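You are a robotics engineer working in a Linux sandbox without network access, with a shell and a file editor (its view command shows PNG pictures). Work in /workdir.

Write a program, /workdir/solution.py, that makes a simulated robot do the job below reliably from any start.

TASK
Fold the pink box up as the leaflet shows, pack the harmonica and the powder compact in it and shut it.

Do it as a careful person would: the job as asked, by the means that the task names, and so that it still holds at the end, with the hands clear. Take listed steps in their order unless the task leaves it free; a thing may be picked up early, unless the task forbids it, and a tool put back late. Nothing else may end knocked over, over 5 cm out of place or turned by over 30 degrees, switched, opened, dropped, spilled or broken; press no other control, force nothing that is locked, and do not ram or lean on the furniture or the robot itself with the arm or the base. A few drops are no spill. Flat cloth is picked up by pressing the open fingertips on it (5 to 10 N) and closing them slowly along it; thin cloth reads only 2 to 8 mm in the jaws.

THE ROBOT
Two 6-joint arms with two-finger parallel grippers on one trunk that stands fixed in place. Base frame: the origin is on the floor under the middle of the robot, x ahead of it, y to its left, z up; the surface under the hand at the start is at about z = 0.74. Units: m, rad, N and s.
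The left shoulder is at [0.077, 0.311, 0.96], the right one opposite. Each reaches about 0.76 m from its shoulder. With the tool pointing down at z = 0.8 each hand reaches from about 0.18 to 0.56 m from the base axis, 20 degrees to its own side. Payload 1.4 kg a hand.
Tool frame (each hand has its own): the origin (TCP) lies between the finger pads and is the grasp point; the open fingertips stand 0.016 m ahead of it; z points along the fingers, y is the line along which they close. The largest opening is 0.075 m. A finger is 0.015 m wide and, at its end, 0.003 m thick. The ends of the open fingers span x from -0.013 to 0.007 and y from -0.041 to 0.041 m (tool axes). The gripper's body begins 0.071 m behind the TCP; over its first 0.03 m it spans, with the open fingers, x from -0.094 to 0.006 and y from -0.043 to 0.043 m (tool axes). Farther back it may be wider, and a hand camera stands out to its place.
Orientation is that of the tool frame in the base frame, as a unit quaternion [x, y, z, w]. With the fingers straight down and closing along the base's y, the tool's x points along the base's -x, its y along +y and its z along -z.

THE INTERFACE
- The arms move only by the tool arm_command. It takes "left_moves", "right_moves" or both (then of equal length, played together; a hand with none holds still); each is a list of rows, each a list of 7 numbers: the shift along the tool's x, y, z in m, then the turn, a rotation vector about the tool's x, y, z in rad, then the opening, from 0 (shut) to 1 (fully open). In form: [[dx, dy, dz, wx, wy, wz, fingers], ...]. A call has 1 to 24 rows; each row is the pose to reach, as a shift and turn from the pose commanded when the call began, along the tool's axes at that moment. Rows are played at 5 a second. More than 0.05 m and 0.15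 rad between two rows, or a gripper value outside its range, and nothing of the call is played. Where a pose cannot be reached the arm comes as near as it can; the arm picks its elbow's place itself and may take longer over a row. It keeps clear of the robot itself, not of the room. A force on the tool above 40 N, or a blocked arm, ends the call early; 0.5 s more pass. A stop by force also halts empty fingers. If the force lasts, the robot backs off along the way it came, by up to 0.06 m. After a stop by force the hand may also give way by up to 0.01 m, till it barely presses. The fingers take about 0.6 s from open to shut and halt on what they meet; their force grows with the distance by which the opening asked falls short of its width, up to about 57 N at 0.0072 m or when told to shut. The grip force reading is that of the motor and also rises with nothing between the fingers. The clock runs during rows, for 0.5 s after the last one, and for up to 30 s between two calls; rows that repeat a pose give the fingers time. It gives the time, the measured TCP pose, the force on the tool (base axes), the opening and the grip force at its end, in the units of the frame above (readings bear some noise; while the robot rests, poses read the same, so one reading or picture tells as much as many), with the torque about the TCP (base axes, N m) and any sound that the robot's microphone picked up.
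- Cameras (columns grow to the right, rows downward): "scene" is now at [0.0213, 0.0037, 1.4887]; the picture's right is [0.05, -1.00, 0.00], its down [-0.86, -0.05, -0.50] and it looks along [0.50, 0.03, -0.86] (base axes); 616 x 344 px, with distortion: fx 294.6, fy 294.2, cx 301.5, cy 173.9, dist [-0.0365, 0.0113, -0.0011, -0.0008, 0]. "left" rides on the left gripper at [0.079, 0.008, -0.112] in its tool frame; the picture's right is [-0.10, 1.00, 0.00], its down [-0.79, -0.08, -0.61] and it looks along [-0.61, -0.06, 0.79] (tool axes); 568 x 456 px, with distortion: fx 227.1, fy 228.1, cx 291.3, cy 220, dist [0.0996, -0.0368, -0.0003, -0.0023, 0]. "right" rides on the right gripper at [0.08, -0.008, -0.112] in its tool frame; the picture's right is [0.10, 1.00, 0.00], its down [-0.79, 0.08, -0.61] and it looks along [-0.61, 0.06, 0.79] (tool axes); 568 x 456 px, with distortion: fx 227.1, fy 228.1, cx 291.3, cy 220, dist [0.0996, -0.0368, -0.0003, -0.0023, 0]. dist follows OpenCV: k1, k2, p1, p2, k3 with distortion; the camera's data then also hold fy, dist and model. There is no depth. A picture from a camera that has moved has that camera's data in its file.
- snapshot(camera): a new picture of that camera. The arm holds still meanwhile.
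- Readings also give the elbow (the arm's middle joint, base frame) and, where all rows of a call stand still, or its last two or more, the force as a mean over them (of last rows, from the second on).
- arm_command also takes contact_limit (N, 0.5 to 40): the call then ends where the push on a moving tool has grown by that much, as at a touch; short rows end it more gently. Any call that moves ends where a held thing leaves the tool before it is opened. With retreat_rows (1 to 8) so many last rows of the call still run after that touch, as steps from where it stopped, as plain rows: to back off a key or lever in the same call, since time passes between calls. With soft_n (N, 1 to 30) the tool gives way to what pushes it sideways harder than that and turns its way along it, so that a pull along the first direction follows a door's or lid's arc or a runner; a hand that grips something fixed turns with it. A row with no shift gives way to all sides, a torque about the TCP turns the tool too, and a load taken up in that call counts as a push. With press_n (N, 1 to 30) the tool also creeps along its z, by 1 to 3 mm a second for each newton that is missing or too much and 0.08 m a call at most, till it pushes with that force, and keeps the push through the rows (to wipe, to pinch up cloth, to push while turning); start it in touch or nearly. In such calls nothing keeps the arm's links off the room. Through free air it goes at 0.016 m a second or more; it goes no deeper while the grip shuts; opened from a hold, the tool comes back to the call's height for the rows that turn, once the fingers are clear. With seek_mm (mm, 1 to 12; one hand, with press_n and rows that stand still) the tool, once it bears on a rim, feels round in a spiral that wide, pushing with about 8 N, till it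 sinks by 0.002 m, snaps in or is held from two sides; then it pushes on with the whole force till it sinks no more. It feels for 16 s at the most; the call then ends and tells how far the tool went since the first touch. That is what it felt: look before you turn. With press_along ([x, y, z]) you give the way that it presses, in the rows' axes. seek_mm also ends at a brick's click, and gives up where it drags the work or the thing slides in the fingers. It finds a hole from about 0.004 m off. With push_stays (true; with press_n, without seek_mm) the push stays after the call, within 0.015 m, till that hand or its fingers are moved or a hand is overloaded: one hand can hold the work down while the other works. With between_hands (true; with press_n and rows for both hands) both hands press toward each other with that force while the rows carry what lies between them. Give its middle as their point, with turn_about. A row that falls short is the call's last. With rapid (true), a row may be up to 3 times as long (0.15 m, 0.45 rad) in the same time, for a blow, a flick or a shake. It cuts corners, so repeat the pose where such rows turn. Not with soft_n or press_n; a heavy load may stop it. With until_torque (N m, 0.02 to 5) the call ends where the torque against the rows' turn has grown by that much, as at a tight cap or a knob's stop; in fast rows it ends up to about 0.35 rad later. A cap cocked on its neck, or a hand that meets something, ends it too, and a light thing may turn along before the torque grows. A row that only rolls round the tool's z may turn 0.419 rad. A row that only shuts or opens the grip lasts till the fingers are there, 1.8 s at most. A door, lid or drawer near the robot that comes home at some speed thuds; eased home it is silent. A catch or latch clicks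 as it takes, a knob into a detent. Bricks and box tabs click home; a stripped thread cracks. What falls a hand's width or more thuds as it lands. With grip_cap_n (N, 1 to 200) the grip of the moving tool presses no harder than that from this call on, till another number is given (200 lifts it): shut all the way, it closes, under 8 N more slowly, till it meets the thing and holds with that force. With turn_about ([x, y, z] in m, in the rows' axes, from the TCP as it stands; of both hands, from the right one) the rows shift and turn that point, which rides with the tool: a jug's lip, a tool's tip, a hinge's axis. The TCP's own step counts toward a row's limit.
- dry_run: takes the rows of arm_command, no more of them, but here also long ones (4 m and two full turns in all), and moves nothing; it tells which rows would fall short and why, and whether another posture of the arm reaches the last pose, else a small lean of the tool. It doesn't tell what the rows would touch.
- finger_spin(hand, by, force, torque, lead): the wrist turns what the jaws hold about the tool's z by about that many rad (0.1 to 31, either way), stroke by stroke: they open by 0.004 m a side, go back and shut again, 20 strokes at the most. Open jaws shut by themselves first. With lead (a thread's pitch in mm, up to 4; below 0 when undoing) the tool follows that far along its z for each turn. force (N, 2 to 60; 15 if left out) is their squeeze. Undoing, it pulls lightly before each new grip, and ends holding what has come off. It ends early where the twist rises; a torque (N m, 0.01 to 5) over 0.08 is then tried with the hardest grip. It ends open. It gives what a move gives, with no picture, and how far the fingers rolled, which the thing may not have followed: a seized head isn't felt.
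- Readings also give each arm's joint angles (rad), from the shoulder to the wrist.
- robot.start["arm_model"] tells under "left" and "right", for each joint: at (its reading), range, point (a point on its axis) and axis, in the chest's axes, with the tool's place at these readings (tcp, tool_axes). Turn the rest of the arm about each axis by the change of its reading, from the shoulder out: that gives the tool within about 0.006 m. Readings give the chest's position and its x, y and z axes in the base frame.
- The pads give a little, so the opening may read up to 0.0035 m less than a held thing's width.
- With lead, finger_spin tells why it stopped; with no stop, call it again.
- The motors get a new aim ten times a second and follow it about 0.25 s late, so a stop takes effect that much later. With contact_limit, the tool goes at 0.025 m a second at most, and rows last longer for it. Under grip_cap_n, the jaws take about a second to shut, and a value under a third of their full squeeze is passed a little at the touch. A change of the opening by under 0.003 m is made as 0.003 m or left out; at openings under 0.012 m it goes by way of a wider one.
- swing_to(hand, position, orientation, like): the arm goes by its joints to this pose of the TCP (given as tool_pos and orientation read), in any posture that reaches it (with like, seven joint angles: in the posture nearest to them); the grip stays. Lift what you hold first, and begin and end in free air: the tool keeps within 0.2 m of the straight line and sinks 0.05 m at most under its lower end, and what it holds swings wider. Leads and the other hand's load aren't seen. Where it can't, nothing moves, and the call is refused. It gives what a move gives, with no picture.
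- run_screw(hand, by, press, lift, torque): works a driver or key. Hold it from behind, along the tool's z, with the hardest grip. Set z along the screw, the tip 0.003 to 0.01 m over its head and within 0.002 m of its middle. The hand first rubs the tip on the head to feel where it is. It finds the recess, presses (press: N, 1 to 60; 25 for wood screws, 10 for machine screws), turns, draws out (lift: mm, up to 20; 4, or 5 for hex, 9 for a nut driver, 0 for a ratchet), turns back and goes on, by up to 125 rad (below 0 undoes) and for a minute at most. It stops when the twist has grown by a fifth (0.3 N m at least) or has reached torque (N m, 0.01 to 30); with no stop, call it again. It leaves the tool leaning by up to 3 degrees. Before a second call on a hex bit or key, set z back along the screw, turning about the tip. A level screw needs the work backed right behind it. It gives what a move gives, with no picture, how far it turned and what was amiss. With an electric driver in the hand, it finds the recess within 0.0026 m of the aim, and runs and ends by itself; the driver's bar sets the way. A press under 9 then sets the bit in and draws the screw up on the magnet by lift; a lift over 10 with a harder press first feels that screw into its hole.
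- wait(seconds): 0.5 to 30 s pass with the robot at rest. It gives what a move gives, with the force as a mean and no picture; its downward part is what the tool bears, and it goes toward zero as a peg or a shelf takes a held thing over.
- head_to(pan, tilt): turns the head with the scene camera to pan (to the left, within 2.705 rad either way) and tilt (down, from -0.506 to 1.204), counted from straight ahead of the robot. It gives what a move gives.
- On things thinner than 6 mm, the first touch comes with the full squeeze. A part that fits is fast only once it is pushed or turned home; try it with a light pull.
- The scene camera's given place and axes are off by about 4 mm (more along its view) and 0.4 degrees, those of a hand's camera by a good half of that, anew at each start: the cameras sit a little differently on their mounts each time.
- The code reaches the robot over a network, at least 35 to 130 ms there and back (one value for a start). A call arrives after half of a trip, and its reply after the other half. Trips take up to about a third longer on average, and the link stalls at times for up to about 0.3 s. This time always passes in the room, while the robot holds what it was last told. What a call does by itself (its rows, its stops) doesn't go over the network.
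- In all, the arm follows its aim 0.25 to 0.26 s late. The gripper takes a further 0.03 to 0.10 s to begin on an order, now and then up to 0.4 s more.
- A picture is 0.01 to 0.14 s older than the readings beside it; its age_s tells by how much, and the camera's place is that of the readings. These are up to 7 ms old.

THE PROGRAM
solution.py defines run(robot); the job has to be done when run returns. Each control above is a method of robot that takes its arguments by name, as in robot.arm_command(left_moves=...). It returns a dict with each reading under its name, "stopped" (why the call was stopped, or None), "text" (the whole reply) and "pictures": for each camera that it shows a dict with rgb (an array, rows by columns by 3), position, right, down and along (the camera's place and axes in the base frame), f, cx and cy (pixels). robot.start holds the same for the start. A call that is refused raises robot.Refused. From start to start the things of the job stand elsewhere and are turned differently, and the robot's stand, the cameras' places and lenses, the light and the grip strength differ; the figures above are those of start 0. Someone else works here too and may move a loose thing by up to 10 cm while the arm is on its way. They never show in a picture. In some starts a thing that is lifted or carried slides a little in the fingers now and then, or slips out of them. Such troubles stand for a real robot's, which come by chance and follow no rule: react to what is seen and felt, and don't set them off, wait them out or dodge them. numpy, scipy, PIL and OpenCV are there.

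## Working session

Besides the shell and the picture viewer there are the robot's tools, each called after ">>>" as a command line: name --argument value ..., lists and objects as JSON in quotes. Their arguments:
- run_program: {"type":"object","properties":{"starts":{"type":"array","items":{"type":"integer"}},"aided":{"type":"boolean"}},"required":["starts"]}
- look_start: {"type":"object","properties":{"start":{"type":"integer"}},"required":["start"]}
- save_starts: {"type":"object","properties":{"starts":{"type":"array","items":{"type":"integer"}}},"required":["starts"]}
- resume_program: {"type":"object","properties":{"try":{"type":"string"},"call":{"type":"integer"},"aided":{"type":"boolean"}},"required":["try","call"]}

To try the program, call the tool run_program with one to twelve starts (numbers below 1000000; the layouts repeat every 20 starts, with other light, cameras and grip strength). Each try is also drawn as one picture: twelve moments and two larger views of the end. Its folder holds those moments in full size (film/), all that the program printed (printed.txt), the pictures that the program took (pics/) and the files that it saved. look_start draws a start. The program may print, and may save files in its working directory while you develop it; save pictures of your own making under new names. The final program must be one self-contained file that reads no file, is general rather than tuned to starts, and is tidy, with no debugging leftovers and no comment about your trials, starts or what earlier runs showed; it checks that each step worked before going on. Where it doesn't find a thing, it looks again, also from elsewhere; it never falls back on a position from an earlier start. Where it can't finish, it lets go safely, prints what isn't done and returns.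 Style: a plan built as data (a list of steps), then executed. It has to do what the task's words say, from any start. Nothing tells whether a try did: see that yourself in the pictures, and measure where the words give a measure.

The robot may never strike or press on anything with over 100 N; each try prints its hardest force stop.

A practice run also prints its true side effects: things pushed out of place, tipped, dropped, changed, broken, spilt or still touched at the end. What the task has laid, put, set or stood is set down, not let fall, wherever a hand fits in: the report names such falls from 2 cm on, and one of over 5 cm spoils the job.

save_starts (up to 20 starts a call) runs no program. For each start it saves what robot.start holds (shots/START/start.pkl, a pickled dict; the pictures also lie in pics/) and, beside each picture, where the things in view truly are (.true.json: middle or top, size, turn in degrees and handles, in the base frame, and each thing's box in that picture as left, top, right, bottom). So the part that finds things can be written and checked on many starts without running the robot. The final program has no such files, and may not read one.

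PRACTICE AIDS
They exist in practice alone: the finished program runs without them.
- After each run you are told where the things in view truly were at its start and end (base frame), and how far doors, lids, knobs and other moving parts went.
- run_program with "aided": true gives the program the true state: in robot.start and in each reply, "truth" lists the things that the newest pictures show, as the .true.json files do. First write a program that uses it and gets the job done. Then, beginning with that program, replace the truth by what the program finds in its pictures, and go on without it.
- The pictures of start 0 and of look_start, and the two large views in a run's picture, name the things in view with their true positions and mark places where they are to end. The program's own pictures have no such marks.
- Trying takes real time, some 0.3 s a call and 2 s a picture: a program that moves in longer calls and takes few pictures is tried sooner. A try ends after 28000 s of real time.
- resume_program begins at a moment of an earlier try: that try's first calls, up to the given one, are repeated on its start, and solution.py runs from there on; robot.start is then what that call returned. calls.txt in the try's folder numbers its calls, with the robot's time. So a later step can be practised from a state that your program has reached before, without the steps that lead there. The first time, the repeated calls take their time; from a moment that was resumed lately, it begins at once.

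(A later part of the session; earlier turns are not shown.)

```bash
cd /workdir
cp -r src dev/src_122; for f in mk.sh p.sh pk.sh lg.sh wrap.py redo.py show.py mock_on.sh; do echo "=== $f"; cat dev/$f; done; ls runs | sed -n '1,400p' | awk -F_ '{print $1}' | uniq -c | tail -14; ls runs/119* runs/118* | head -40
```

```text
=== mk.sh
#!/bin/bash
cd /workdir; cat src/*.py dev/wrap.py "$@" > solution.py
=== p.sh
#!/bin/bash
# head of the last run's prints: the part that the tool's reply cuts off
f=$(ls -d /workdir/runs/* | tail -1)/printed.txt; n=$(wc -c <$f); [ $n -gt 2900 ] && head -c $((n-2900)) $f | cut -c1-${1:-150}; true
=== pk.sh
#!/bin/bash
# one line per move with the peek that follows
/workdir/dev/lg.sh "$@" | sed -E 's/ o \[[^]]*\]//; s/box\([-0-9,]*\)//; s/ +/ /g' | awk '/^#[0-9]+ [a-z+-]+=/{sub(/^#[0-9]+/,""); printf " ->%s",$0; next} {printf "\n%s",$0} END{print ""}' | cut -c1-150
=== lg.sh
#!/bin/bash
# lg.sh RUN [from-regex [to-regex]]
r=$(ls -d /workdir/runs/${1#-}* | tail -1)
grep -v "touch_down\|let_go\|#[0-9]*     box([-0-9,]*)$" $r/log.txt | cut -c1-170 | sed -n "/${2:-.}/,/${3:-NEVER}/p"
=== wrap.py

# ================================================================ DEV WRAPPER
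import pickle, glob, time, traceback
exec(open('/workdir/dev/col.py').read().replace('K.fk(q)','K(q)'))
np.set_printoptions(precision=1, suppress=True, linewidth=200, legacy='1.25')
MOCK=globals().get('MOCK',False)
TRUE={'side+':'right side','side-':'left side','front ear+':'right front ear','front ear-':'left front ear','back ear+':'right back ear','back ear-':'left back ear','front':'front wall','rim':'wall top','inner':'inner wall','back':'back wall','lid':'lid','flap':'lid flap','wing+':'right lid wing','wing-':'left lid wing'}
BRIEF={n:n.replace('front ear','fe').replace('back ear','be').replace('side','s').replace('wing','w') for n in TRUE}
LOG=open('log.txt','w',buffering=1) if not MOCK else None
def log(*a):
    if LOG: LOG.write(' '.join(map(str,a))+'\n')
class Spy:
    def __init__(s,robot,n=0): s.robot=robot; s.start=robot.start; s.Refused=robot.Refused; s.n=n; s.truth=robot.start.get('truth',[]); s.log=[]
    def __getattr__(s,name):
        def f(**k):
            if s.n>MAXCALLS: raise RuntimeError('too many calls')
            try: o=getattr(s.robot,name)(**k); s.n+=1
            except s.Refused as e: log('  REFUSED',name,str(e)[:200]); raise
            if name=='swing_to': log(f'  #{s.n} swing_to',k['hand'],np.round((np.array(o[k['hand']+'_tool_pos'])-k['position'])*1000),)
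            if name=='snapshot': s.truth=o.get('truth',[])
            for l in o.get('text','').split('\n'):
                if any(w in l for w in ('sound','heard','out of reach','meet','click','thud')): log(f'  #{s.n} !',l[:260])
            if o.get('stopped'): log(f'  #{s.n} STOP',o['stopped'][:150])
            s.last=o; return o
        return f
def true_state(truth):
    a={}; box=None
    for t in truth:
        if t['name']=='pink box': box=t
        for n,tn in TRUE.items():
            if t['name']=='pink box '+tn: a[n]=t['now']
    return box,a
def tell(job,tag='',est=True):
    box,a=true_state(job.robot.truth); b=job.belief; e=b.angles(); s=f'#{job.robot.n} {tag}'
    if box: s+=f" box({box['centre'][0]*1000:.0f},{box['centre'][1]*1000:.0f},{box['yaw']:.0f}"+(f",tilt{box['tilt']}" if box['tilt'] else '')+')'
    if box and est: s+=' err'+str((b.mean[:3]-[*box['centre'][:2],np.radians(box['yaw'])])*[1000,1000,57.3])
    if not box and est: s+=' bel'+str(b.mean[:3]*[1000,1000,57.3])+''.join(f' {BRIEF[n]}={e[n]:.0f}' for n in e if abs(e[n]-job.__dict__.setdefault('tolde',{}).get(n,0))>2); job.tolde=e
    old=job.__dict__.setdefault('told',{})
    for n in a:
        if abs(a[n]-old.get(n,0))>1.5 or est and abs(a[n]-e[n])>4: s+=f' {BRIEF[n]}={a[n]:.0f}'+(f'/{e[n]:.0f}' if est else ''); old[n]=a[n]
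    for t in job.robot.truth:
        if t['name'] in('harmonica','powder compact'):
            c=np.array(t['centre'])*1000
            if np.linalg.norm(c-old.get(t['name'],0))>2: s+=f" {t['name'][:4]}{np.round(c)}y{t['yaw']:.0f}"+(f"t{t['tilt']}" if t.get('tilt') else ''); old[t['name']]=c
    log(s)
def peek(job,tag='',cam='scene'):
    if not MOCK: job.robot.snapshot(camera=cam); tell(job,tag,False)
def where(job,h,tag='',point=(0,0,16)):
    H=job.hands; p=H.pose(h,point); g=H.pose(h,point,H.goal[h])
    if not MOCK: log(f'#{job.robot.n} {tag} {h[0]} at',np.round(p.at).astype(int),'off',np.round(p.at-g.at).astype(int),'o',np.round(np.degrees(to_rotvec(p.axes@g.axes.T))).astype(int),'F',np.round(job.belief.box()[0].T@H.reading[h+'_force']).astype(int),f"gap {H.gap(h):.1f} g{H.reading[h+'_grip_force']:.0f}")
_see=Belief.see; _fit=View.fit
def fit(self,*a):
    global QUALITY; r=_fit(self,*a); QUALITY=(len(r[2]),r[3]); return r
View.fit=fit
def see(self,camera,view,q,widest,*a):
    prior=(self.mean.copy(),self.cov.copy()); ag=_see(self,camera,view,q,widest,*a)
    JOB.robot.log.append(dict(n=JOB.robot.n,camera=camera,q=q,prior=prior,mean=self.mean.copy(),agree=ag,widest=widest,pic={k:v for k,v in JOB.robot.last['pictures'][camera].items() if k!='rgb'},truth=JOB.robot.truth))
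    tell(JOB,f'{camera[0]}{QUALITY}'+('' if ag else ' REJECTED'))
    return ag
Belief.see=see
def logged(owner,name,fmt=lambda r:r):
    f=getattr(owner,name) if owner else globals()[name]
    def g(*a,**k): r=f(*a,**k); log('   ',name,fmt(r)); return r
    setattr(owner,name,g) if owner else globals().__setitem__(name,g)
_mm=lambda r:None if r is None else r*(1000,1000,57.3)
logged(None,'best_grasp',lambda g:(round(np.degrees(np.arctan2(g.heading[1],g.heading[0]))),g.pitch,g.roll)); logged(Thing,'seek',_mm); logged(None,'free_spot',_mm); logged(None,'middle_of_table',lambda r:round(r*1000)); logged(Belief,'likeliest_fold'); logged(Belief,'evidence',lambda r:round(float(r),2))
def hand_points(g):
    P=[(x,s*(g/2+t),z) for s in(-1,1) for z in(8,0,-15,-30,-42) for x in(6,np.interp(-z,[-16,15,30,42],[-6,-35,-55,-94])) for t in(0,3+(16-z)*.364*(x>0))]
    return np.array(P+[(x,y,z) for x in(6,-94) for y in(-43,43) for z in(-55,-100)]+[(x,y,z) for x in(62,100) for y in(-21,21) for z in(-100,-130)],float)
WORST={}; WHY={}; OFFSET=np.zeros(3)
CLUTTER=np.array([[458,676,335,625,78],[458,676,-555,-265,52],[500,640,-520,-300,80],[220,450,407,600,44],[300,370,480,540,60],[220,436,-550,-320,32],[270,400,-490,-385,60],[680,800,-440,470,40],[705,800,-440,470,100],[740,800,-440,470,170],[780,900,-440,470,300]])
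def gap_clutter(b,P):
    C=(np.vstack([b[0],P])-(0,0,TABLE))*1000-OFFSET; r=np.r_[b[1]*1000,np.zeros(len(P))]
    d=np.maximum(CLUTTER[:,None,[0,2,4]]*(1,1,-9)-C,C-CLUTTER[:,None,[1,3,4]])
    D=np.linalg.norm(np.maximum(d,0),axis=2)+np.minimum(d.max(2),0)-r; k,i=np.unravel_index(D.argmin(),D.shape); global CULPRIT; CULPRIT=(k,i-len(b[1]),np.round(C[i]+OFFSET)); return D.min()
def check(H,hand,path):
    def bl(h,q,g,f=NO_FLAW): return balls(lambda q:H.arms[h].pose(q,f)[::-1],q,g/75)
    def led(h,q,load): lead=load/STIFFNESS; return q+lead*.1/max(.1,np.linalg.norm(H.arms[h].pose(q+lead)[1]-H.arms[h].pose(q)[1]))
    oh=OTHER[hand]; o=bl(oh,H.goal[oh],H.opening[oh]); oc=bl(oh,led(oh,H.goal[oh],H.load[oh]),H.opening[oh])
    for q,load,g in path:
        b=bl(hand,q,g); c=led(hand,q,load); bc=bl(hand,c,g); bt=bl(hand,q,g,H.belief.flaw(hand)); R,p=H.arms[hand].pose(q,H.belief.flaw(hand)); arm=H.arms[hand]
        for k,f in(('clutter',lambda:gap_clutter(bt,p+hand_points(g)@R.T/1000)),('arms',lambda:gap_arms(bc,o)*1000),('Arms',lambda:gap_arms(bc,oc)*1000),('stand',lambda:gap_stand(bc)*1000),('table',lambda:min((hand_points(g)@R.T)[:,2].min()+(p[2]-TABLE)*1000+8,(bt[0][-7:,2]-bt[1][-7:]-TABLE).min()*1000)),('limit',lambda:min((c-arm.low).min(),(arm.high-c).min())*573)):
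            v=f()
            if v<WORST.get(k,999)-.5: P=H.pose(hand,q=q); WHY[k]=f"{hand[0]} at{np.round(P.at)} z{np.round(P.axes[:,2]*100)} g{g:.0f} "+(f"box{CULPRIT[0]} {hand_points(g)[CULPRIT[1]] if CULPRIT[1]>=0 else CULPRIT[1]} {CULPRIT[2]}" if k=='clutter' else f'ball {BALL}' if k=='stand' else f'{PAIR[:2]} '+' '.join(str(np.round(H.belief.box()[0].T@(c-H.belief.box()[1])*1000)) for c in PAIR[2:]) if k in('arms','Arms') else '')
            WORST[k]=min(WORST.get(k,999),round(v))
if MOCK:
    _play=Hands.play
    def play(self,paths,**k): [check(self,h,p) for h,p in paths.items()]; return _play(self,paths,**k)
    Hands.play=play
    _solve=Hands.solve
    def solve(self,hand,pose,seed=None):
        r=_solve(self,hand,pose,seed); k='miss' if pose.at[2]<95 else 'high'; WORST[k]=min(WORST.get(k,999),-round(r[2])); return r
    Hands.solve=solve
    Hands.gap=lambda s,h:s.reading[h+"_finger_gap"]*1000+9
    Job.snap=lambda s,c:setattr(s,'sight',(c,None,None)); Job.viewpoint=lambda s:None
    Belief.see=lambda *a:True; Belief.see_fingertips=lambda *a:None; Belief.evidence=lambda *a:1.0; Belief.likeliest_fold=lambda *a:0
    holds=lambda *a:True; print=lambda *a:None; _n=[0]
    def is_packed(*a): _n[0]+=1; return _n[0]%2==0
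    def clutter_map(job):
        P=MAP_POINTS*1000-OFFSET; return np.any([(P[...,0]>c[0])&(P[...,0]<c[1])&(P[...,1]>c[2])&(P[...,1]<c[3]) for c in CLUTTER],0).astype(np.uint8)
    PLACES={}
    def seek(s,*a): return PLACES[s.name]
    Thing.seek=seek
    def make_room(job,place,drift): job.work_place=(place+(0.038+OFFSET[1]/1000)*np.array(drift))*(1,1,np.pi/180)
    Hands.clicks=property(lambda s:2,lambda s,v:None)
    def search(self,view): t=true_state(JOB.robot.truth)[0]; self.mean[:3]=[*t['centre'][:2],np.radians(t['yaw'])]; return True
    Belief.search_box=search
def save_state(job,i):
    H=job.hands
    pickle.dump(dict(i=i,start=job.first,mean=job.belief.mean,cov=job.belief.cov,H={k:getattr(H,k) for k in('aim','goal','load','way','trim','opening','reading','clicks')},hold=next((k for k,v in globals().items() if v is job.hold and v is not None),None),
        job={k:v for k,v in job.__dict__.items() if k not in('robot','belief','hands','sight','first','hold','taken','unsettled')}),open(f'state_{job.robot.n}.pkl','wb'))
FRESH=None; PEEK=(); STEP=0; LAST=99; MAXCALLS=640
def dev_run(robot,resume=None,first=None):
    global JOB,STEP
    spy=Spy(robot); i0=0
    if resume:
        S=pickle.load(open(glob.glob(f'/workdir/runs/{resume[0]}*/state_{resume[1]}.pkl')[0],'rb')); spy.start=S['start']; spy.n=resume[1]; i0=S['i'] if first is None else first
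    JOB=job=Job(spy); job.first=spy.start
    if resume:
        job.belief.mean,job.belief.cov=S['mean'],S['cov']; job.hands.__dict__.update(S['H']); job.__dict__.update(S['job']); job.hold=globals()[S['hold']] if S.get('hold') else None
    if FRESH:
        job.hands.reading=robot.start; job.hold=None
        for h in HANDS: job.hands.give_up_goal(h); job.hands.aim_afresh(h); job.hands.opening[h]=job.hands.gap(h)
        if callable(FRESH): FRESH(job)
    try:
        for STEP in range(i0,min(len(PLAN),LAST+1)):
            log(f'== {STEP} {PLAN[STEP].goal} @{spy.n} t={job.hands.reading["clock"]}'); save_state(job,STEP)
            if not achieve(job,PLAN[STEP]): print('GAVE UP',STEP); break
        else: log(f'== end @{spy.n} t={job.hands.reading["clock"]}'); save_state(job,STEP+1); print('reached the end',spy.n)
        withdraw(job); peek(job,'final')
    except Exception as e: print('CRASH in',STEP,traceback.format_exc()[-700:])
    pickle.dump(spy.log,open('looks.pkl','wb'))
if not MOCK:
    import builtins,sys
    def print(*a): log('PRINT',*a); builtins.print(f'#{JOB.robot.n}',*a)
    _move=Hands.move
    def move(self,hand,*poses,**k):
        f=sys._getframe(1); name=f.f_code.co_name
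        for part in [[p] for p in poses] if name in SPLIT else [poses]:
            try: _move(self,hand,*part,**k)
            finally: where(JOB,hand,f'{name}:{f.f_lineno-f.f_code.co_firstlineno}',part[-1].point)
            if name in SPLIT or STEP in PEEK and part[-1].at[2]<150 and name not in('let_go','touch_down'): peek(JOB,'   ',hand if name in HANDCAM else 'scene')
    Hands.move=move
    _both=Hands.move_both
    def both(self,poses,mm):
        try: _both(self,poses,mm)
        finally: [where(JOB,h,'both'+str(np.round(p.push).astype(int))) for h,p in poses.items()]
    Hands.move_both=both
SPLIT=HANDCAM=()
=== redo.py
"""offline replay of looks: from redo import *; for L in looks(run): ..."""
import sys,glob,pickle,types,os; sys.path.insert(0,'/workdir/dev')
from PIL import Image
import show as SHOW
M=types.ModuleType('sol'); sys.modules['sol']=M; G=M.__dict__
exec(''.join(open(f).read() for f in sorted(glob.glob('/workdir/src/*.py'))),G); globals().update({k:v for k,v in G.items() if k[0]!='_'})
np.set_printoptions(precision=1,suppress=True,linewidth=200,legacy='1.25')
TRUE={'side+':'right side','side-':'left side','front ear+':'right front ear','front ear-':'left front ear','back ear+':'right back ear','back ear-':'left back ear','front':'front wall','rim':'wall top','inner':'inner wall','back':'back wall','lid':'lid','flap':'lid flap','wing+':'right lid wing','wing-':'left lid wing'}
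def true_state(truth):
    a={}; box=None
    for t in truth:
        if t['name']=='pink box': box=t
        for n,tn in TRUE.items():
            if t['name']=='pink box '+tn: a[n]=t['now']
    return box,a
def looks(run):
    d=sorted(glob.glob(f'/workdir/runs/{run}*'))[-1]; P=SHOW.pics(run); start=pickle.load(open(sorted(glob.glob(d+'/state_*.pkl'))[0],'rb'))['start']
    out={}
    for L in pickle.load(open(d+'/looks.pkl','rb')):
        L['file']=P[L['n']]; L['start']=start; out[L['n']]=L
    return out
def setup(L):
    b=Belief(L['start']); b.mean,b.cov=L['prior'][0].copy(),L['prior'][1].copy()
    return b,View({**L['pic'],'rgb':np.array(Image.open(L['file']).convert('RGB'))})
def overlay(b,view,L,out):
    im=np.clip(view.rgb,0,255).astype(np.uint8).copy(); poses,angles=b.model(L['camera'],view,L['q'])(b.mean)
    cover=view.draw_box(poses,angles)[0]; im=cv2.resize(im,None,fx=2,fy=2); e=cv2.Canny(cv2.resize((cover*255).astype(np.uint8),None,fx=2,fy=2),80,160)>0; im[e]=(0,255,255)
    for p in view.match_edges(poses,angles,3)[1]: cv2.circle(im,tuple(np.round(p*2+.5).astype(int)),2,(0,0,255),-1)
    Image.fromarray(im).save(out)
=== show.py
"""show.py RUN call[:crop] ... (call numbers of snapshots); RUN:call picks from another run"""
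import sys,glob,os
from PIL import Image
def pics(r):
    run=sorted(glob.glob('/workdir/runs/'+(r if r!='-' else '')+'*'))[-1]
    calls=[int(l.split()[0]) for l in open(run+'/calls.txt') if 'snapshot' in l]
    fs=[f for f in sorted(glob.glob(run+'/pics/*.png'),key=lambda f:int(os.path.basename(f).split('_')[0])) if int(os.path.basename(f).split('_')[0])>0]
    return dict(zip(calls[::-1],fs[::-1]))
if __name__=='__main__':
  if len(sys.argv)<3: print([f'{k}{os.path.basename(f).split("_")[1][0]}' for k,f in sorted(pics(sys.argv[1]).items())]); sys.exit()
  ims=[]
  for a in sys.argv[2:]:
    r,a=a.split('/') if '/' in a else (sys.argv[1],a)
    a,*crop=a.split(':'); f=pics(r)[int(a)]
    im=Image.open(f).convert('RGB')
    if crop: im=im.crop(tuple(map(int,crop[0].split(','))))
    elif 'scene' in f: im=im.crop((170,70,430,265))
    else: im=im.crop((40,0,528,366))
    ims.append(im.resize((480,int(480*im.height/im.width)),Image.LANCZOS))
  n=len(ims); c=min(n,3) if n!=4 else 2; h=max(i.height for i in ims)
  W=Image.new('RGB',(480*c,h*((n+c-1)//c)))
  for i,im in enumerate(ims): W.paste(im,(480*(i%c),h*(i//c)))
  W.save('/workdir/v/a.png')
=== mock_on.sh
#!/bin/bash
# builds a dev program beside solution.py, for the mock only
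cd /workdir; cat src/*.py dev/wrap.py dev/y1.py > /tmp/mock_solution.py
      1 104
      1 105
      1 106
     12 107
      5 108
      1 109
      1 110
     10 111
     12 117
      7 118
      1 119
     12 120
     12 121
     12 122
runs/118_start212:
calls.txt
film
film.png
log.txt
looks.pkl
pics
printed.txt
solution.py
state_0.pkl
state_113.pkl
state_119.pkl
state_135.pkl
state_151.pkl
state_160.pkl
state_17.pkl
state_176.pkl
state_185.pkl
state_205.pkl
state_221.pkl
state_240.pkl
state_260.pkl
state_295.pkl
state_3.pkl
state_31.pkl
state_323.pkl
state_34.pkl
state_349.pkl
state_48.pkl
state_85.pkl

runs/118_start303:
calls.txt
film
film.png
log.txt
looks.pkl
pics
printed.txt
solution.py
```

```bash
cd /workdir && cat src/j_things.py | sed -n '1,400p' | grep -n "def \|back\|lid\|wing\|flap" ; grep -n "def \|^[A-Z_]* =" src/e_belief.py
```

```text
8:def harmonica_regions(along, across):
15:def compact_regions(along, across):
20:def mean_over(image, region):
41:    def round(self):
44:    def seek(self, view, camera, centre, half, least=0.58):
51:        def match(yaw):
74:def locate(job, thing):
82:def map_cells(points):
87:def clutter_map(job):
94:def card_edges(job):
101:def height_map(job):
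110:def hand_outline(gap):
113:               for z, back in ((0, -20), (-15, -35), (-30, -55), (-36, -75), (-42, -94)) for x in (6, back)]
127:    def axes(self, heading):
130:    def pose(self, job, spare=0.0):
138:    def crowding(self, job, heights):
146:def best_grasp(job, thing, place, heights, pitches=(8, 16, 24)):
160:def holds(job, thing):
164:def check_held(job, thing):
169:def look_closely(job, grasp):
177:def take(job, thing, place, heights):
203:def carry(job, pose):
213:def set_down(job, pose):
226:def put_back(job):
234:def is_packed(job, thing, place):
235:    """Whether a thing lies within the box, out of the way of the wings and the flap."""
242:def pack(job, thing):
262:def clearance(taken):
267:def middle_of_table(job):
275:def swept_map(job, goal):
287:def free_spot(job, thing, place, goal):
289:    def room(distances, spots):
306:def make_room(job, place, drift):
4:def state_layout():
18:FOLD = {name: PART["folds"].start + i for i, name in enumerate(CREASES)}
24:    def __init__(self, start):
33:    def flaw(self, hand):
36:    def box(self, state=None):
40:    def angles(self, state=None):
43:    def reset(self, index, value, sigma):
50:    def loosen(self, index, sigma):
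54:    def mounted(self, camera, place, state):
59:    def camera(self, camera, view, q, state):
67:    def model(self, camera, view, q):
68:        def in_camera(state):
76:    def see(self, camera, view, q, widest, most_bare=0.125):
89:    def silhouette(self, camera, view, q, name, angle):
95:    def evidence(self, camera, view, q, name, rival):
101:    def likeliest_fold(self, camera, view, q, name):
104:    def see_fingertips(self, hand, views):
108:            def pixel(state):
120:    def search_box(self, view):
```

```bash
cd /workdir && for d in runs/118* runs/119* runs/108* runs/109* runs/110*; do echo $d $(grep -a "^== 1[5-9]\|^== 2" $d/log.txt | sed -E 's/== ([0-9]+) .* @([0-9]+) t=.*/\1@\2/' | tr '\n' ' '); done; echo; cat dev/y1.py; echo; cat dev/y2.py; echo; cat dev/mock.py; cat dev/mc.sh; sed -n '1,125p' src/e_belief.py
```

```text
runs/118_start212 2@17 15@221 16@240 17@260 18@295 19@323
runs/118_start303 2@18 15@233 16@252 17@258 18@293 19@322
runs/118_start307 2@18 15@225 16@244 17@250 18@313 19@342
runs/118_start314 2@18 15@236 16@252 17@292
runs/118_start316 2@18 15@242 16@261 17@267 18@308 19@348
runs/118_start317 2@18 15@223 16@238 17@258 18@294 19@363
runs/118_start318 2@18 15@235 16@254 17@277
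runs/119_start314 16@254 17@257 18@334 19@394 20@420 21@430 22@452 23@471
runs/108_start123 2@18 15@232 16@246 17@252 18@288 19@317 20@343 21@353 22@375 23@394
runs/108_start125 2@18 15@235 16@250 17@270 18@312 19@340 20@366 21@376 22@398 23@417
runs/108_start126 2@18 15@261 16@275 17@295 18@331 19@365 20@391 21@401 22@423 23@442
runs/108_start133 2@18 15@223 16@237 17@243 18@279 19@319 20@345 21@405 22@427 23@446
runs/108_start153 2@18 15@256 16@270 17@276 18@312 19@352 20@378 21@388 22@410 23@429
runs/109_start133 20@345
runs/110_start133 20@345 21@357 22@379 23@398

ATTEMPTS=3; MAXCALLS=700
def run(robot): dev_run(robot)

def seat_tabs(job, hand):
    """The other hand presses on the rim while the jaws ease off the double wall, till both tabs have clicked home."""
    hands, helper = job.hands, OTHER[hand]
    if not holds_front(job, hand):
        clasp_front(job, hand)
    if not holds_front(job, hand):
        raise Trouble("the inner wall does not lie against the front wall")
    job.hold = None
    let_go(job, helper)
    hands.travel(helper, ON_RIM.shifted((0, 70, 80)))
    hands.move(helper, ON_RIM.shifted((0, 15, 30)))
    job.check(helper)
    grip = hands.pose(hand)
    touch_down(job, helper, ON_RIM.but(push=-8 * UP))
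    for press in (20, 24, 26, 26, 26):
        if hands.clicks < 2:
            hands.move(hand, grip, rest=2)
            hands.move(helper, ON_RIM.but(push=-press * UP), rest=1)
            hands.move(hand, grip.but(gap=10), grip.but(gap=10), grip.but(gap=16), rest=1)
            peek(job,'stroke','left')
    hands.move(helper, ON_RIM.but(push=-27 * UP), rest=3); peek(job,'extra','left')
    hands.move(helper, ON_RIM, ON_RIM.shifted((0, 15, 30))); peek(job,'off','left')
    hands.move(helper, ON_RIM.shifted((0, 70, 80)))
    hands.park(helper)
    hands.move(hand, grip.but(gap=40), grip.but(gap=44).shifted(80 * UP))
    if not hands.clicks:
        raise Trouble("the tabs do not click home")

PLAN[15]=replace(PLAN[15],work=seat_tabs)
ATTEMPTS=3; MAXCALLS=700; LAST=19
def run(robot): dev_run(robot)

import sys,pickle,json,numpy as np,os
from scipy.spatial.transform import Rotation as Rot
sys.path.insert(0,'/workdir/dev')
class Refused(Exception): pass
class Mock:
    Refused=Refused
    def __init__(s,n,G):
        s.G=G; s.start=pickle.load(open(f'/workdir/shots/{n}/start.pkl','rb'))
        s.start['truth']=json.load(open(f'/workdir/shots/{n}/pics/000_scene.true.json'))['things']
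        s.o={k:v for k,v in s.start.items() if k not in('pictures','arm_model')}; s.o['stopped']=None; s.o['text']=''; s.n=0; s.rows=0
    def arm_command(s,left_moves=None,right_moves=None,**k):
        s.n+=1; H=s.G['JOB'].hands
        for h,m in(('left',left_moves),('right',right_moves)):
            if not m: continue
            s.rows+=len(m); assert len(m)<=24; a=np.zeros(7); a[[0,1,3,4,5,6]]=H.goal[h]; s.o[h+'_joint angles']=list(a); s.o[h+'_finger_gap']=H.opening[h]/1000; s.o[h+"_grip_force"]=10
        return dict(s.o)
    def swing_to(s,**k): s.n+=1; return dict(s.o)
    def wait(s,seconds): s.n+=1; return dict(s.o)
    def head_to(s,pan,tilt): s.n+=1; return dict(s.o)
    def snapshot(s,camera): s.n+=1; return dict(pictures={camera:None},truth=s.start['truth'],text='',stopped=None)
if __name__=='__main__':
    os.makedirs('/tmp/mock',exist_ok=True); os.chdir('/tmp/mock'); import types; M=types.ModuleType('sol'); sys.modules['sol']=M; G=M.__dict__; G['MOCK']=True; exec(compile(open('/workdir/solution.py').read(),'/workdir/solution.py','exec'),G)
    for n in sys.argv[1:]: r=Mock(int(n),G); G['run'](r); print('start',n,'calls',r.n,'rows',r.rows)
#!/bin/bash
# dev/mc.sh steps keys runprefix [v]
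cd /workdir/dev; export OMP_NUM_THREADS=1; R=($(cd ../runs; ls -d $3*)); h=$((${#R[@]}/2))
python3 mc.py $1 $2 ${R[@]:0:$h} $4 > /tmp/a1.txt 2>&1 & python3 mc.py $1 $2 ${R[@]:$h} $4 > /tmp/a2.txt 2>&1; wait; cat /tmp/a1.txt /tmp/a2.txt

# ---------------------------------------------------------------- what the robot believes

def state_layout():
    """Name -> slice of the estimated state, and each part's first uncertainty (m, rad; folds in degrees)."""
    flaw = np.r_[np.radians([1.5, 2.5, 2.5, 2.5, 2, 2]), [0.007] * 3, np.radians([0.5, 0.5])]
    parts = {"box": [0.02, 0.02, 0.1], "folds": [0.01] * len(CREASES), "slack": np.radians([0.15] * 6),
             "left": flaw, "right": flaw,
             "left camera": [0.002, 0.002, 0.005] + [0.005] * 3,
             "right camera": [0.002, 0.002, 0.005] + [0.005] * 3,
             "scene camera": [0.004, 0.004, 0.008] + [0.007] * 3}
    ends = np.cumsum([len(part) for part in parts.values()])
    return ({name: slice(end - len(part), end) for (name, part), end in zip(parts.items(), ends)},
            np.concatenate(list(parts.values())))


PART, FIRST_SIGMA = state_layout()
FOLD = {name: PART["folds"].start + i for i, name in enumerate(CREASES)}


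class Belief:
    """A Gaussian estimate of the box's place and folds, and of the errors of the arms and cameras."""

    def __init__(self, start):
        self.arms = {hand: Arm(start, hand) for hand in HANDS}
        self.mean, self.cov = np.zeros(len(FIRST_SIGMA)), np.diag(FIRST_SIGMA ** 2)
        self.mounts = {}
        for hand in HANDS:
            R = Rotation.from_quat(start[hand + "_orientation"]).as_matrix()
            axes, place = View(start["pictures"][hand]).place
            self.mounts[hand] = (R.T @ axes, R.T @ (place - start[hand + "_tool_pos"]))

    def flaw(self, hand):
        return self.mean[PART[hand]]

    def box(self, state=None):
        x, y, yaw = (self.mean if state is None else state)[PART["box"]]
        return turn(UP, yaw), np.array([x, y, TABLE])

    def angles(self, state=None):
        return dict(zip(CREASES, (self.mean if state is None else state)[PART["folds"]]))

    def reset(self, index, value, sigma):
        """Forgets what was known about a part of the state."""
        self.mean[index] = value
        self.cov[index, :] = 0
        self.cov[:, index] = 0
        self.loosen(index, sigma)

    def loosen(self, index, sigma):
        index = np.arange(len(self.mean))[index]
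        self.cov[index, index] += np.square(sigma)

    def mounted(self, camera, place, state):
        """A camera's axes and place, corrected for how it sits on its mount."""
        error = state[PART[camera + " camera"]]
        return place[0] @ from_rotvec(error[3:]), place[1] + place[0] @ error[:3]

    def camera(self, camera, view, q, state):
        """Where the camera truly was, in the base frame, when it took the view."""
        if camera == "scene":
            return self.mounted(camera, view.place, state)
        R, place = self.arms[camera].pose(q + state[PART["slack"]], state[PART[camera]])
        axes, offset = self.mounted(camera, self.mounts[camera], state)
        return R @ axes, place + R @ offset

    def model(self, camera, view, q):
        def in_camera(state):
            axes, place = self.camera(camera, view, q, state)
            B, centre = self.box(state)
            R, t = axes.T @ B, axes.T @ (centre - place) * 1000
            angles = self.angles(state)
            return {name: (R @ r, R @ s + t) for name, (r, s) in panel_poses(angles).items()}, angles
        return in_camera

    def see(self, camera, view, q, widest, most_bare=0.125):
        """Takes in a view of the box, whose outline is sought within so many pixels.

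        False if too little of the outline is found, or if too large a share of the fitted box shows bare table."""
        self.reset(PART["slack"], 0, FIRST_SIGMA[PART["slack"]])
        model, reaches = self.model(camera, view, q), [reach for reach in (32, 24, 16, 10, 6, 4, 3, 3) if reach <= widest]
        mean, cov, agree, sought = view.fit(model, self.mean, self.cov, reaches)
        covered = view.card_or_wood[view.draw_box(*model(mean), scale=1)[0] > 0.5]
        if len(agree) < max(25, 0.38 * sought) or (covered < 0).sum() > most_bare * (covered != 0).sum():
            return False
        self.mean, self.cov = mean, cov
        return True

    def silhouette(self, camera, view, q, name, angle):
        """The pixels that the box would cover with one crease folded to this angle."""
        state = self.mean.copy()
        state[FOLD[name]] = angle
        return view.draw_box(*self.model(camera, view, q)(state), scale=1)[0]

    def evidence(self, camera, view, q, name, rival):
        """From -1 to 1: how well a view bears out the believed fold of a crease, as against a rival angle."""
        believed, other = (self.silhouette(camera, view, q, name, angle) for angle in (self.mean[FOLD[name]], rival))
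        votes = (believed - other) * view.card_or_wood
        return votes.sum() / max(abs(votes).sum(), 30)

    def likeliest_fold(self, camera, view, q, name):
        return max(range(2, 90, 6), key=lambda angle: (self.silhouette(camera, view, q, name, angle) * view.card_or_wood).sum())

    def see_fingertips(self, hand, views):
        """Corrects a hand camera's mount by where the open fingertips show in its pictures."""
        bright = np.median([view.bright for view in views], 0).astype(np.float32)
        for side in (-1, 1):
            def pixel(state):
                axes, offset = self.mounted(hand, self.mounts[hand], state)
                return views[0].pixels((np.array([6, side * 38.6, 16]) - offset * 1000) @ axes)

            found = dark_tip(bright, pixel(self.mean))
            if found is not None:
                steps = 1e-3 * FIRST_SIGMA
                slope = np.array([pixel(self.mean + e) - pixel(self.mean) for e in np.diag(steps)]).T / steps
                gain = self.cov @ slope.T @ np.linalg.inv(slope @ self.cov @ slope.T + 0.4 ** 2 * np.eye(2))
                self.mean = self.mean + gain @ (found - pixel(self.mean))
                self.cov = self.cov - gain @ slope @ self.cov

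    def search_box(self, view):
        """Seeks the box all over the table in a scene picture, by its silhouette. True if it is there."""
        place = self.camera("scene", view, None, self.mean)
        signs = view.from_above(view.card_or_wood, place)
        state, best = self.mean.copy(), (0, None)
        model = self.model("scene", view, None)
```

```bash
cd /workdir && cat dev/mc.py; dev/pk.sh 108_start125 "== 17" "== 21" | grep -v "^#[0-9]* fold_lying\|free" | cut -c1-130 | head -90
```

```text
"""python3 dev/mc.py steps keys run... : read-space clearances with the flaws and box poses of real runs"""
from feas import *
import glob,re
G['MAXCALLS']=1e9
def mc(run,steps,keys):
    d=sorted(glob.glob(f'/workdir/runs/{run}*'))[-1]; n=int(d.split('start')[1])%20; out=[]
    S={}
    for f in glob.glob(d+'/state_*.pkl'): s=pickle.load(open(f,'rb')); S[s['i']]=s
    for i in steps:
        if i not in S: continue
        s=S[i]; M=Mock(n,G); M.start=s['start']; M.start.setdefault('truth',[]); M.o.update(s['H']['reading']); job=G['JOB']=G['Job'](G['Spy'](M)); G['OFFSET'][:2]=OFF[n]
        job.belief.mean,job.belief.cov=s['mean'],s['cov']; job.hands.__dict__.update({k:v for k,v in s['H'].items() if k!='clicks'}); job.__dict__.update(s['job']); job.hold=G[s['hold']] if s.get('hold') else None
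        if HOOK: HOOK(job,i)
        G['WORST'].clear()
        try: G['carry_out'](job,G['PLAN'][i])
        except G['Trouble'] as e: pass
        out.append(f'{i}:'+' '.join(f"{k[0]}{G['WORST'].get(k)}"+(' ['+G['WHY'].get(k,'')+']' if VERB else '') for k in keys))
    print(run,' | '.join(out),flush=True)
HOOK=None
if __name__=='__main__':
    for run in [a for a in sys.argv[3:] if a!='v']: mc(run,list(map(int,sys.argv[1].split(','))),sys.argv[2].split(','))

== 17 fold the near wing @270 t=467.6
#272 hold_front:4 r at [ 28 -31 86] off [-2 2 -2] F [-9 -3 0] gap 50.5 g0
#273 r(131, 151) err[ 3.8 -3.8 -0.1] rim=91/88 inner=88/92 harm[523. 278. 749.]y-45
#274 hold_front:6 r at [ 28 -31 27] off [-2 2 -1] F [-3 0 1] gap 50.5 g0
#275 hold_front:7 r at [ 27 -32 24] off [-3 1 -4] F [-1 1 1] gap 8.7 g52
#276 slide_held:3 r at [ 8 -101 24] off [-1 4 0] F [5 2 0] gap 8.7 g52
#277 s(238, 291) err[ 2.9 -3.1 -0.3]
#278 hold_front:12 r at [ 26 -37 21] off [-3 1 -3] F [ 0 2 15] gap 8.7 g52
#281 l(111, 125) err[ 1.6 -3.1 -0.5]
#284 pry_up:9 l at [-66 231 -1] off [-8 5 -4] F [ 0 0 28] gap 63.2 g15
#285 pry_up:14 l at [-55 228 -1] off [ 6 2 -4] F [ 1 0 24] gap 46.2 g0
#286 pry_up:16 l at [-67 228 5] off [-7 2 2] F [-2 0 14] gap 74.0 g0
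#287 pry_up:17 l at [-55 228 16] off [3 2 1] F [ 5 -2 -4] gap 74.6 g0
#290 pry_up:9 l at [-65 229 -1] off [-7 3 -4] F [ 1 -2 26] gap 66.3 g15
#291 pry_up:14 l at [-60 227 2] off [ 0 1 -1] F [-1 1 24] gap 61.4 g8
#292 pry_up:16 l at [-68 227 5] off [-7 1 2] F [ 1 -2 14] gap 74.3 g0
#293 pry_up:17 l at [-56 226 15] off [2 0 0] F [ 4 0 -1] gap 75.0 g0
#296 pry_up:9 l at [-64 229 -1] off [-7 3 -4] F [ 1 -2 27] gap 63.8 g15
#297 pry_up:14 l at [-62 227 1] off [-1 1 -2] F [ 1 0 25] gap 54.9 g8
#298 pry_up:16 l at [-73 227 5] off [-12 1 2] F [ 1 -2 14] gap 74.0 g0
#299 pry_up:17 l at [-56 227 15] off [1 1 0] F [ 4 -1 -2] gap 74.6 g0
#300 pry_up:20 l at [-63 226 48] off [2 0 0] F [ 3 0 -1] gap 74.6 g0
#301 l(114, 132) err[ 2.2 -3.6 -0.5] w-=18/16
#305 pinch_up:5 l at [-45 227 44] off [3 1 0] F [-2 -1 6] gap 2.0 g35
#306 press_flat:8 l at [-48 226 30] off [ 6 0 -2] F [-7 0 8] gap 2.2 g36
#307 press_flat:8 l at [-32 226 12] off [ 18 0 -15] F [ 2 -1 2] gap 14.5 g0
#308 press_flat:8 l at [-37 224 11] off [ 5 -2 -7] F [1 0 4] gap 26.4 g0
#309 press_flat:8 l at [-37 223 7] off [ 2 -3 1] F [ 2 0 18] gap 29.1 g1
#310 press_flat:10 l at [-82 225 38] off [ 1 -1 -1] F [ 3 0 -2] gap 28.9 g0
#311 press_flat:11 l at [-64 226 106] off [ 1 0 -1] F [3 0 0] gap 75.0 g0
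#312 l(108, 162) err[ 0.5 -1.8 -0.1] w-=98/98
 evidence 1.0
== 18 fold the far wing @312 t=534.7
#315 l(129, 124) err[ 3.7 -1.2 0.5]
#318 pry_up:9 l at [ 59 223 2] off [ 2 -3 -1] F [-1 0 26] gap 64.8 g16
#319 pry_up:14 l at [ 57 223 0] off [-3 -3 -3] F [ 2 -1 20] gap 58.3 g5
#320 pry_up:16 l at [ 70 222 5] off [ 9 -4 2] F [1 1 8] gap 74.5 g0
#321 pry_up:17 l at [ 56 227 16] off [-2 1 1] F [-5 1 2] gap 75.0 g0
#324 pry_up:9 l at [ 61 223 2] off [ 4 -3 -1] F [-5 0 24] gap 67.7 g8
#325 pry_up:14 l at [ 58 224 0] off [-3 -2 -3] F [ 2 0 19] gap 57.0 g7
#326 pry_up:16 l at [ 71 224 5] off [11 -2 2] F [2 0 8] gap 74.5 g0
#327 pry_up:17 l at [ 58 228 15] off [0 2 0] F [-5 1 1] gap 75.0 g0
#328 pry_up:20 l at [ 64 228 48] off [-1 2 0] F [-8 2 0] gap 75.0 g0
#329 l(107, 130) err[ 3.3 -0.3 0.6] w+=17/15
#333 pinch_up:5 l at [ 44 226 45] off [-4 0 1] F [ 1 -1 8] gap 2.4 g23
#334 press_flat:8 l at [ 46 226 30] off [-7 0 -2] F [-2 0 14] gap 2.4 g24
#335 press_flat:8 l at [ 30 227 11] off [-19 1 -17] F [1 0 6] gap 14.5 g0
#336 press_flat:8 l at [ 35 226 10] off [-8 0 -8] F [ 1 -1 6] gap 26.4 g0
#337 press_flat:8 l at [ 36 227 6] off [-4 1 0] F [-3 -1 20] gap 28.7 g0
#338 press_flat:10 l at [ 83 226 39] off [-1 0 0] F [-5 1 -1] gap 28.7 g0
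#339 press_flat:11 l at [ 64 228 108] off [-1 2 1] F [-10 1 -1] gap 75.0 g0
#340 l(133, 158) err[1.8 0.3 0.5] w+=98/98
 evidence 1.0
== 19 fold the flap @340 t=580.6
#343 l(120, 157) err[ 2.6 -1. 0. ]
#346 pry_up:9 l at [-40 262 2] off [ 0 2 -1] F [-1 -1 24] gap 66.6 g14
#347 pry_up:14 l at [-40 260 2] off [ 0 -2 -1] F [-2 2 27] gap 62.7 g10
#348 pry_up:16 l at [-40 267 5] off [0 4 2] F [-3 2 13] gap 74.5 g0
#349 pry_up:17 l at [-38 260 16] off [2 1 1] F [ 4 -2 -1] gap 75.0 g0
#352 pry_up:9 l at [-41 262 3] off [-1 3 0] F [ 0 -2 22] gap 65.6 g9
#353 pry_up:14 l at [-41 260 1] off [-1 -2 -2] F [-2 1 28] gap 59.3 g8
#354 pry_up:16 l at [-41 269 6] off [-1 7 3] F [-1 1 15] gap 74.5 g0
#355 pry_up:17 l at [-39 261 15] off [1 1 0] F [ 2 -1 -2] gap 75.0 g0
#356 pry_up:20 l at [-40 268 49] off [0 1 1] F [ 3 -1 -4] gap 75.0 g0
#357 l(97, 124) err[ 2.8 -1.3 -0.1] flap=16/14
#361 pinch_up:5 l at [-38 245 43] off [ 2 -2 1] F [-1 0 8] gap 2.2 g32
#362 press_flat:8 l at [-39 251 32] off [ 1 -3 2] F [-1 1 6] gap 2.2 g31
#363 press_flat:8 l at [-39 251 27] off [ 1 -3 -3] F [ 2 -1 0] gap 14.6 g1
#364 press_flat:10 l at [-39 300 32] off [ 1 0 -1] F [ 0 -1 2] gap 27.9 g0
#365 press_flat:11 l at [-39 265 92] off [ 1 -2 0] F [-3 -2 -1] gap 74.6 g0
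#366 l(100, 140) err[ 3.1 -2.1 -0.2] rim=92/88 flap=75/77
 evidence 0.98
== 20 raise the back wall and the lid @366 t=621.8
#368 raise_lid:9 l at [-73 203 72] off [ 0 -2 -2] F [ 1 -1 2] gap 39.8 g0
#369 l(89, 128) err[ 0.6 -3.4 -0.4] rim=92/88
#370 raise_lid:11 l at [-73 204 38] off [ 0 -1 -1] F [0 1 2] gap 39.8 g0
#371 raise_lid:12 l at [-73 205 36] off [-1 0 -3] F [-1 0 1] gap 2.6 g18
#372 raise_lid:13 l at [-80 99 126] off [-1 3 -7] F [-3 6 -4] gap 2.6 g18
#373 raise_lid:15 l at [-73 150 101] off [ 2 -14 -1] F [ 0 -4 2] gap 2.7 g18
#374 raise_lid:16 l at [-76 164 173] off [-3 -1 1] F [ 2 -2 -2] gap 29.6 g0
#376 s(188, 245) err[ 2.3 -4.1 -0.2] inner=88/92 rim=93/88 back=17/15 w-=92/101
== 21 pack the harmonica @376 t=644.6
```

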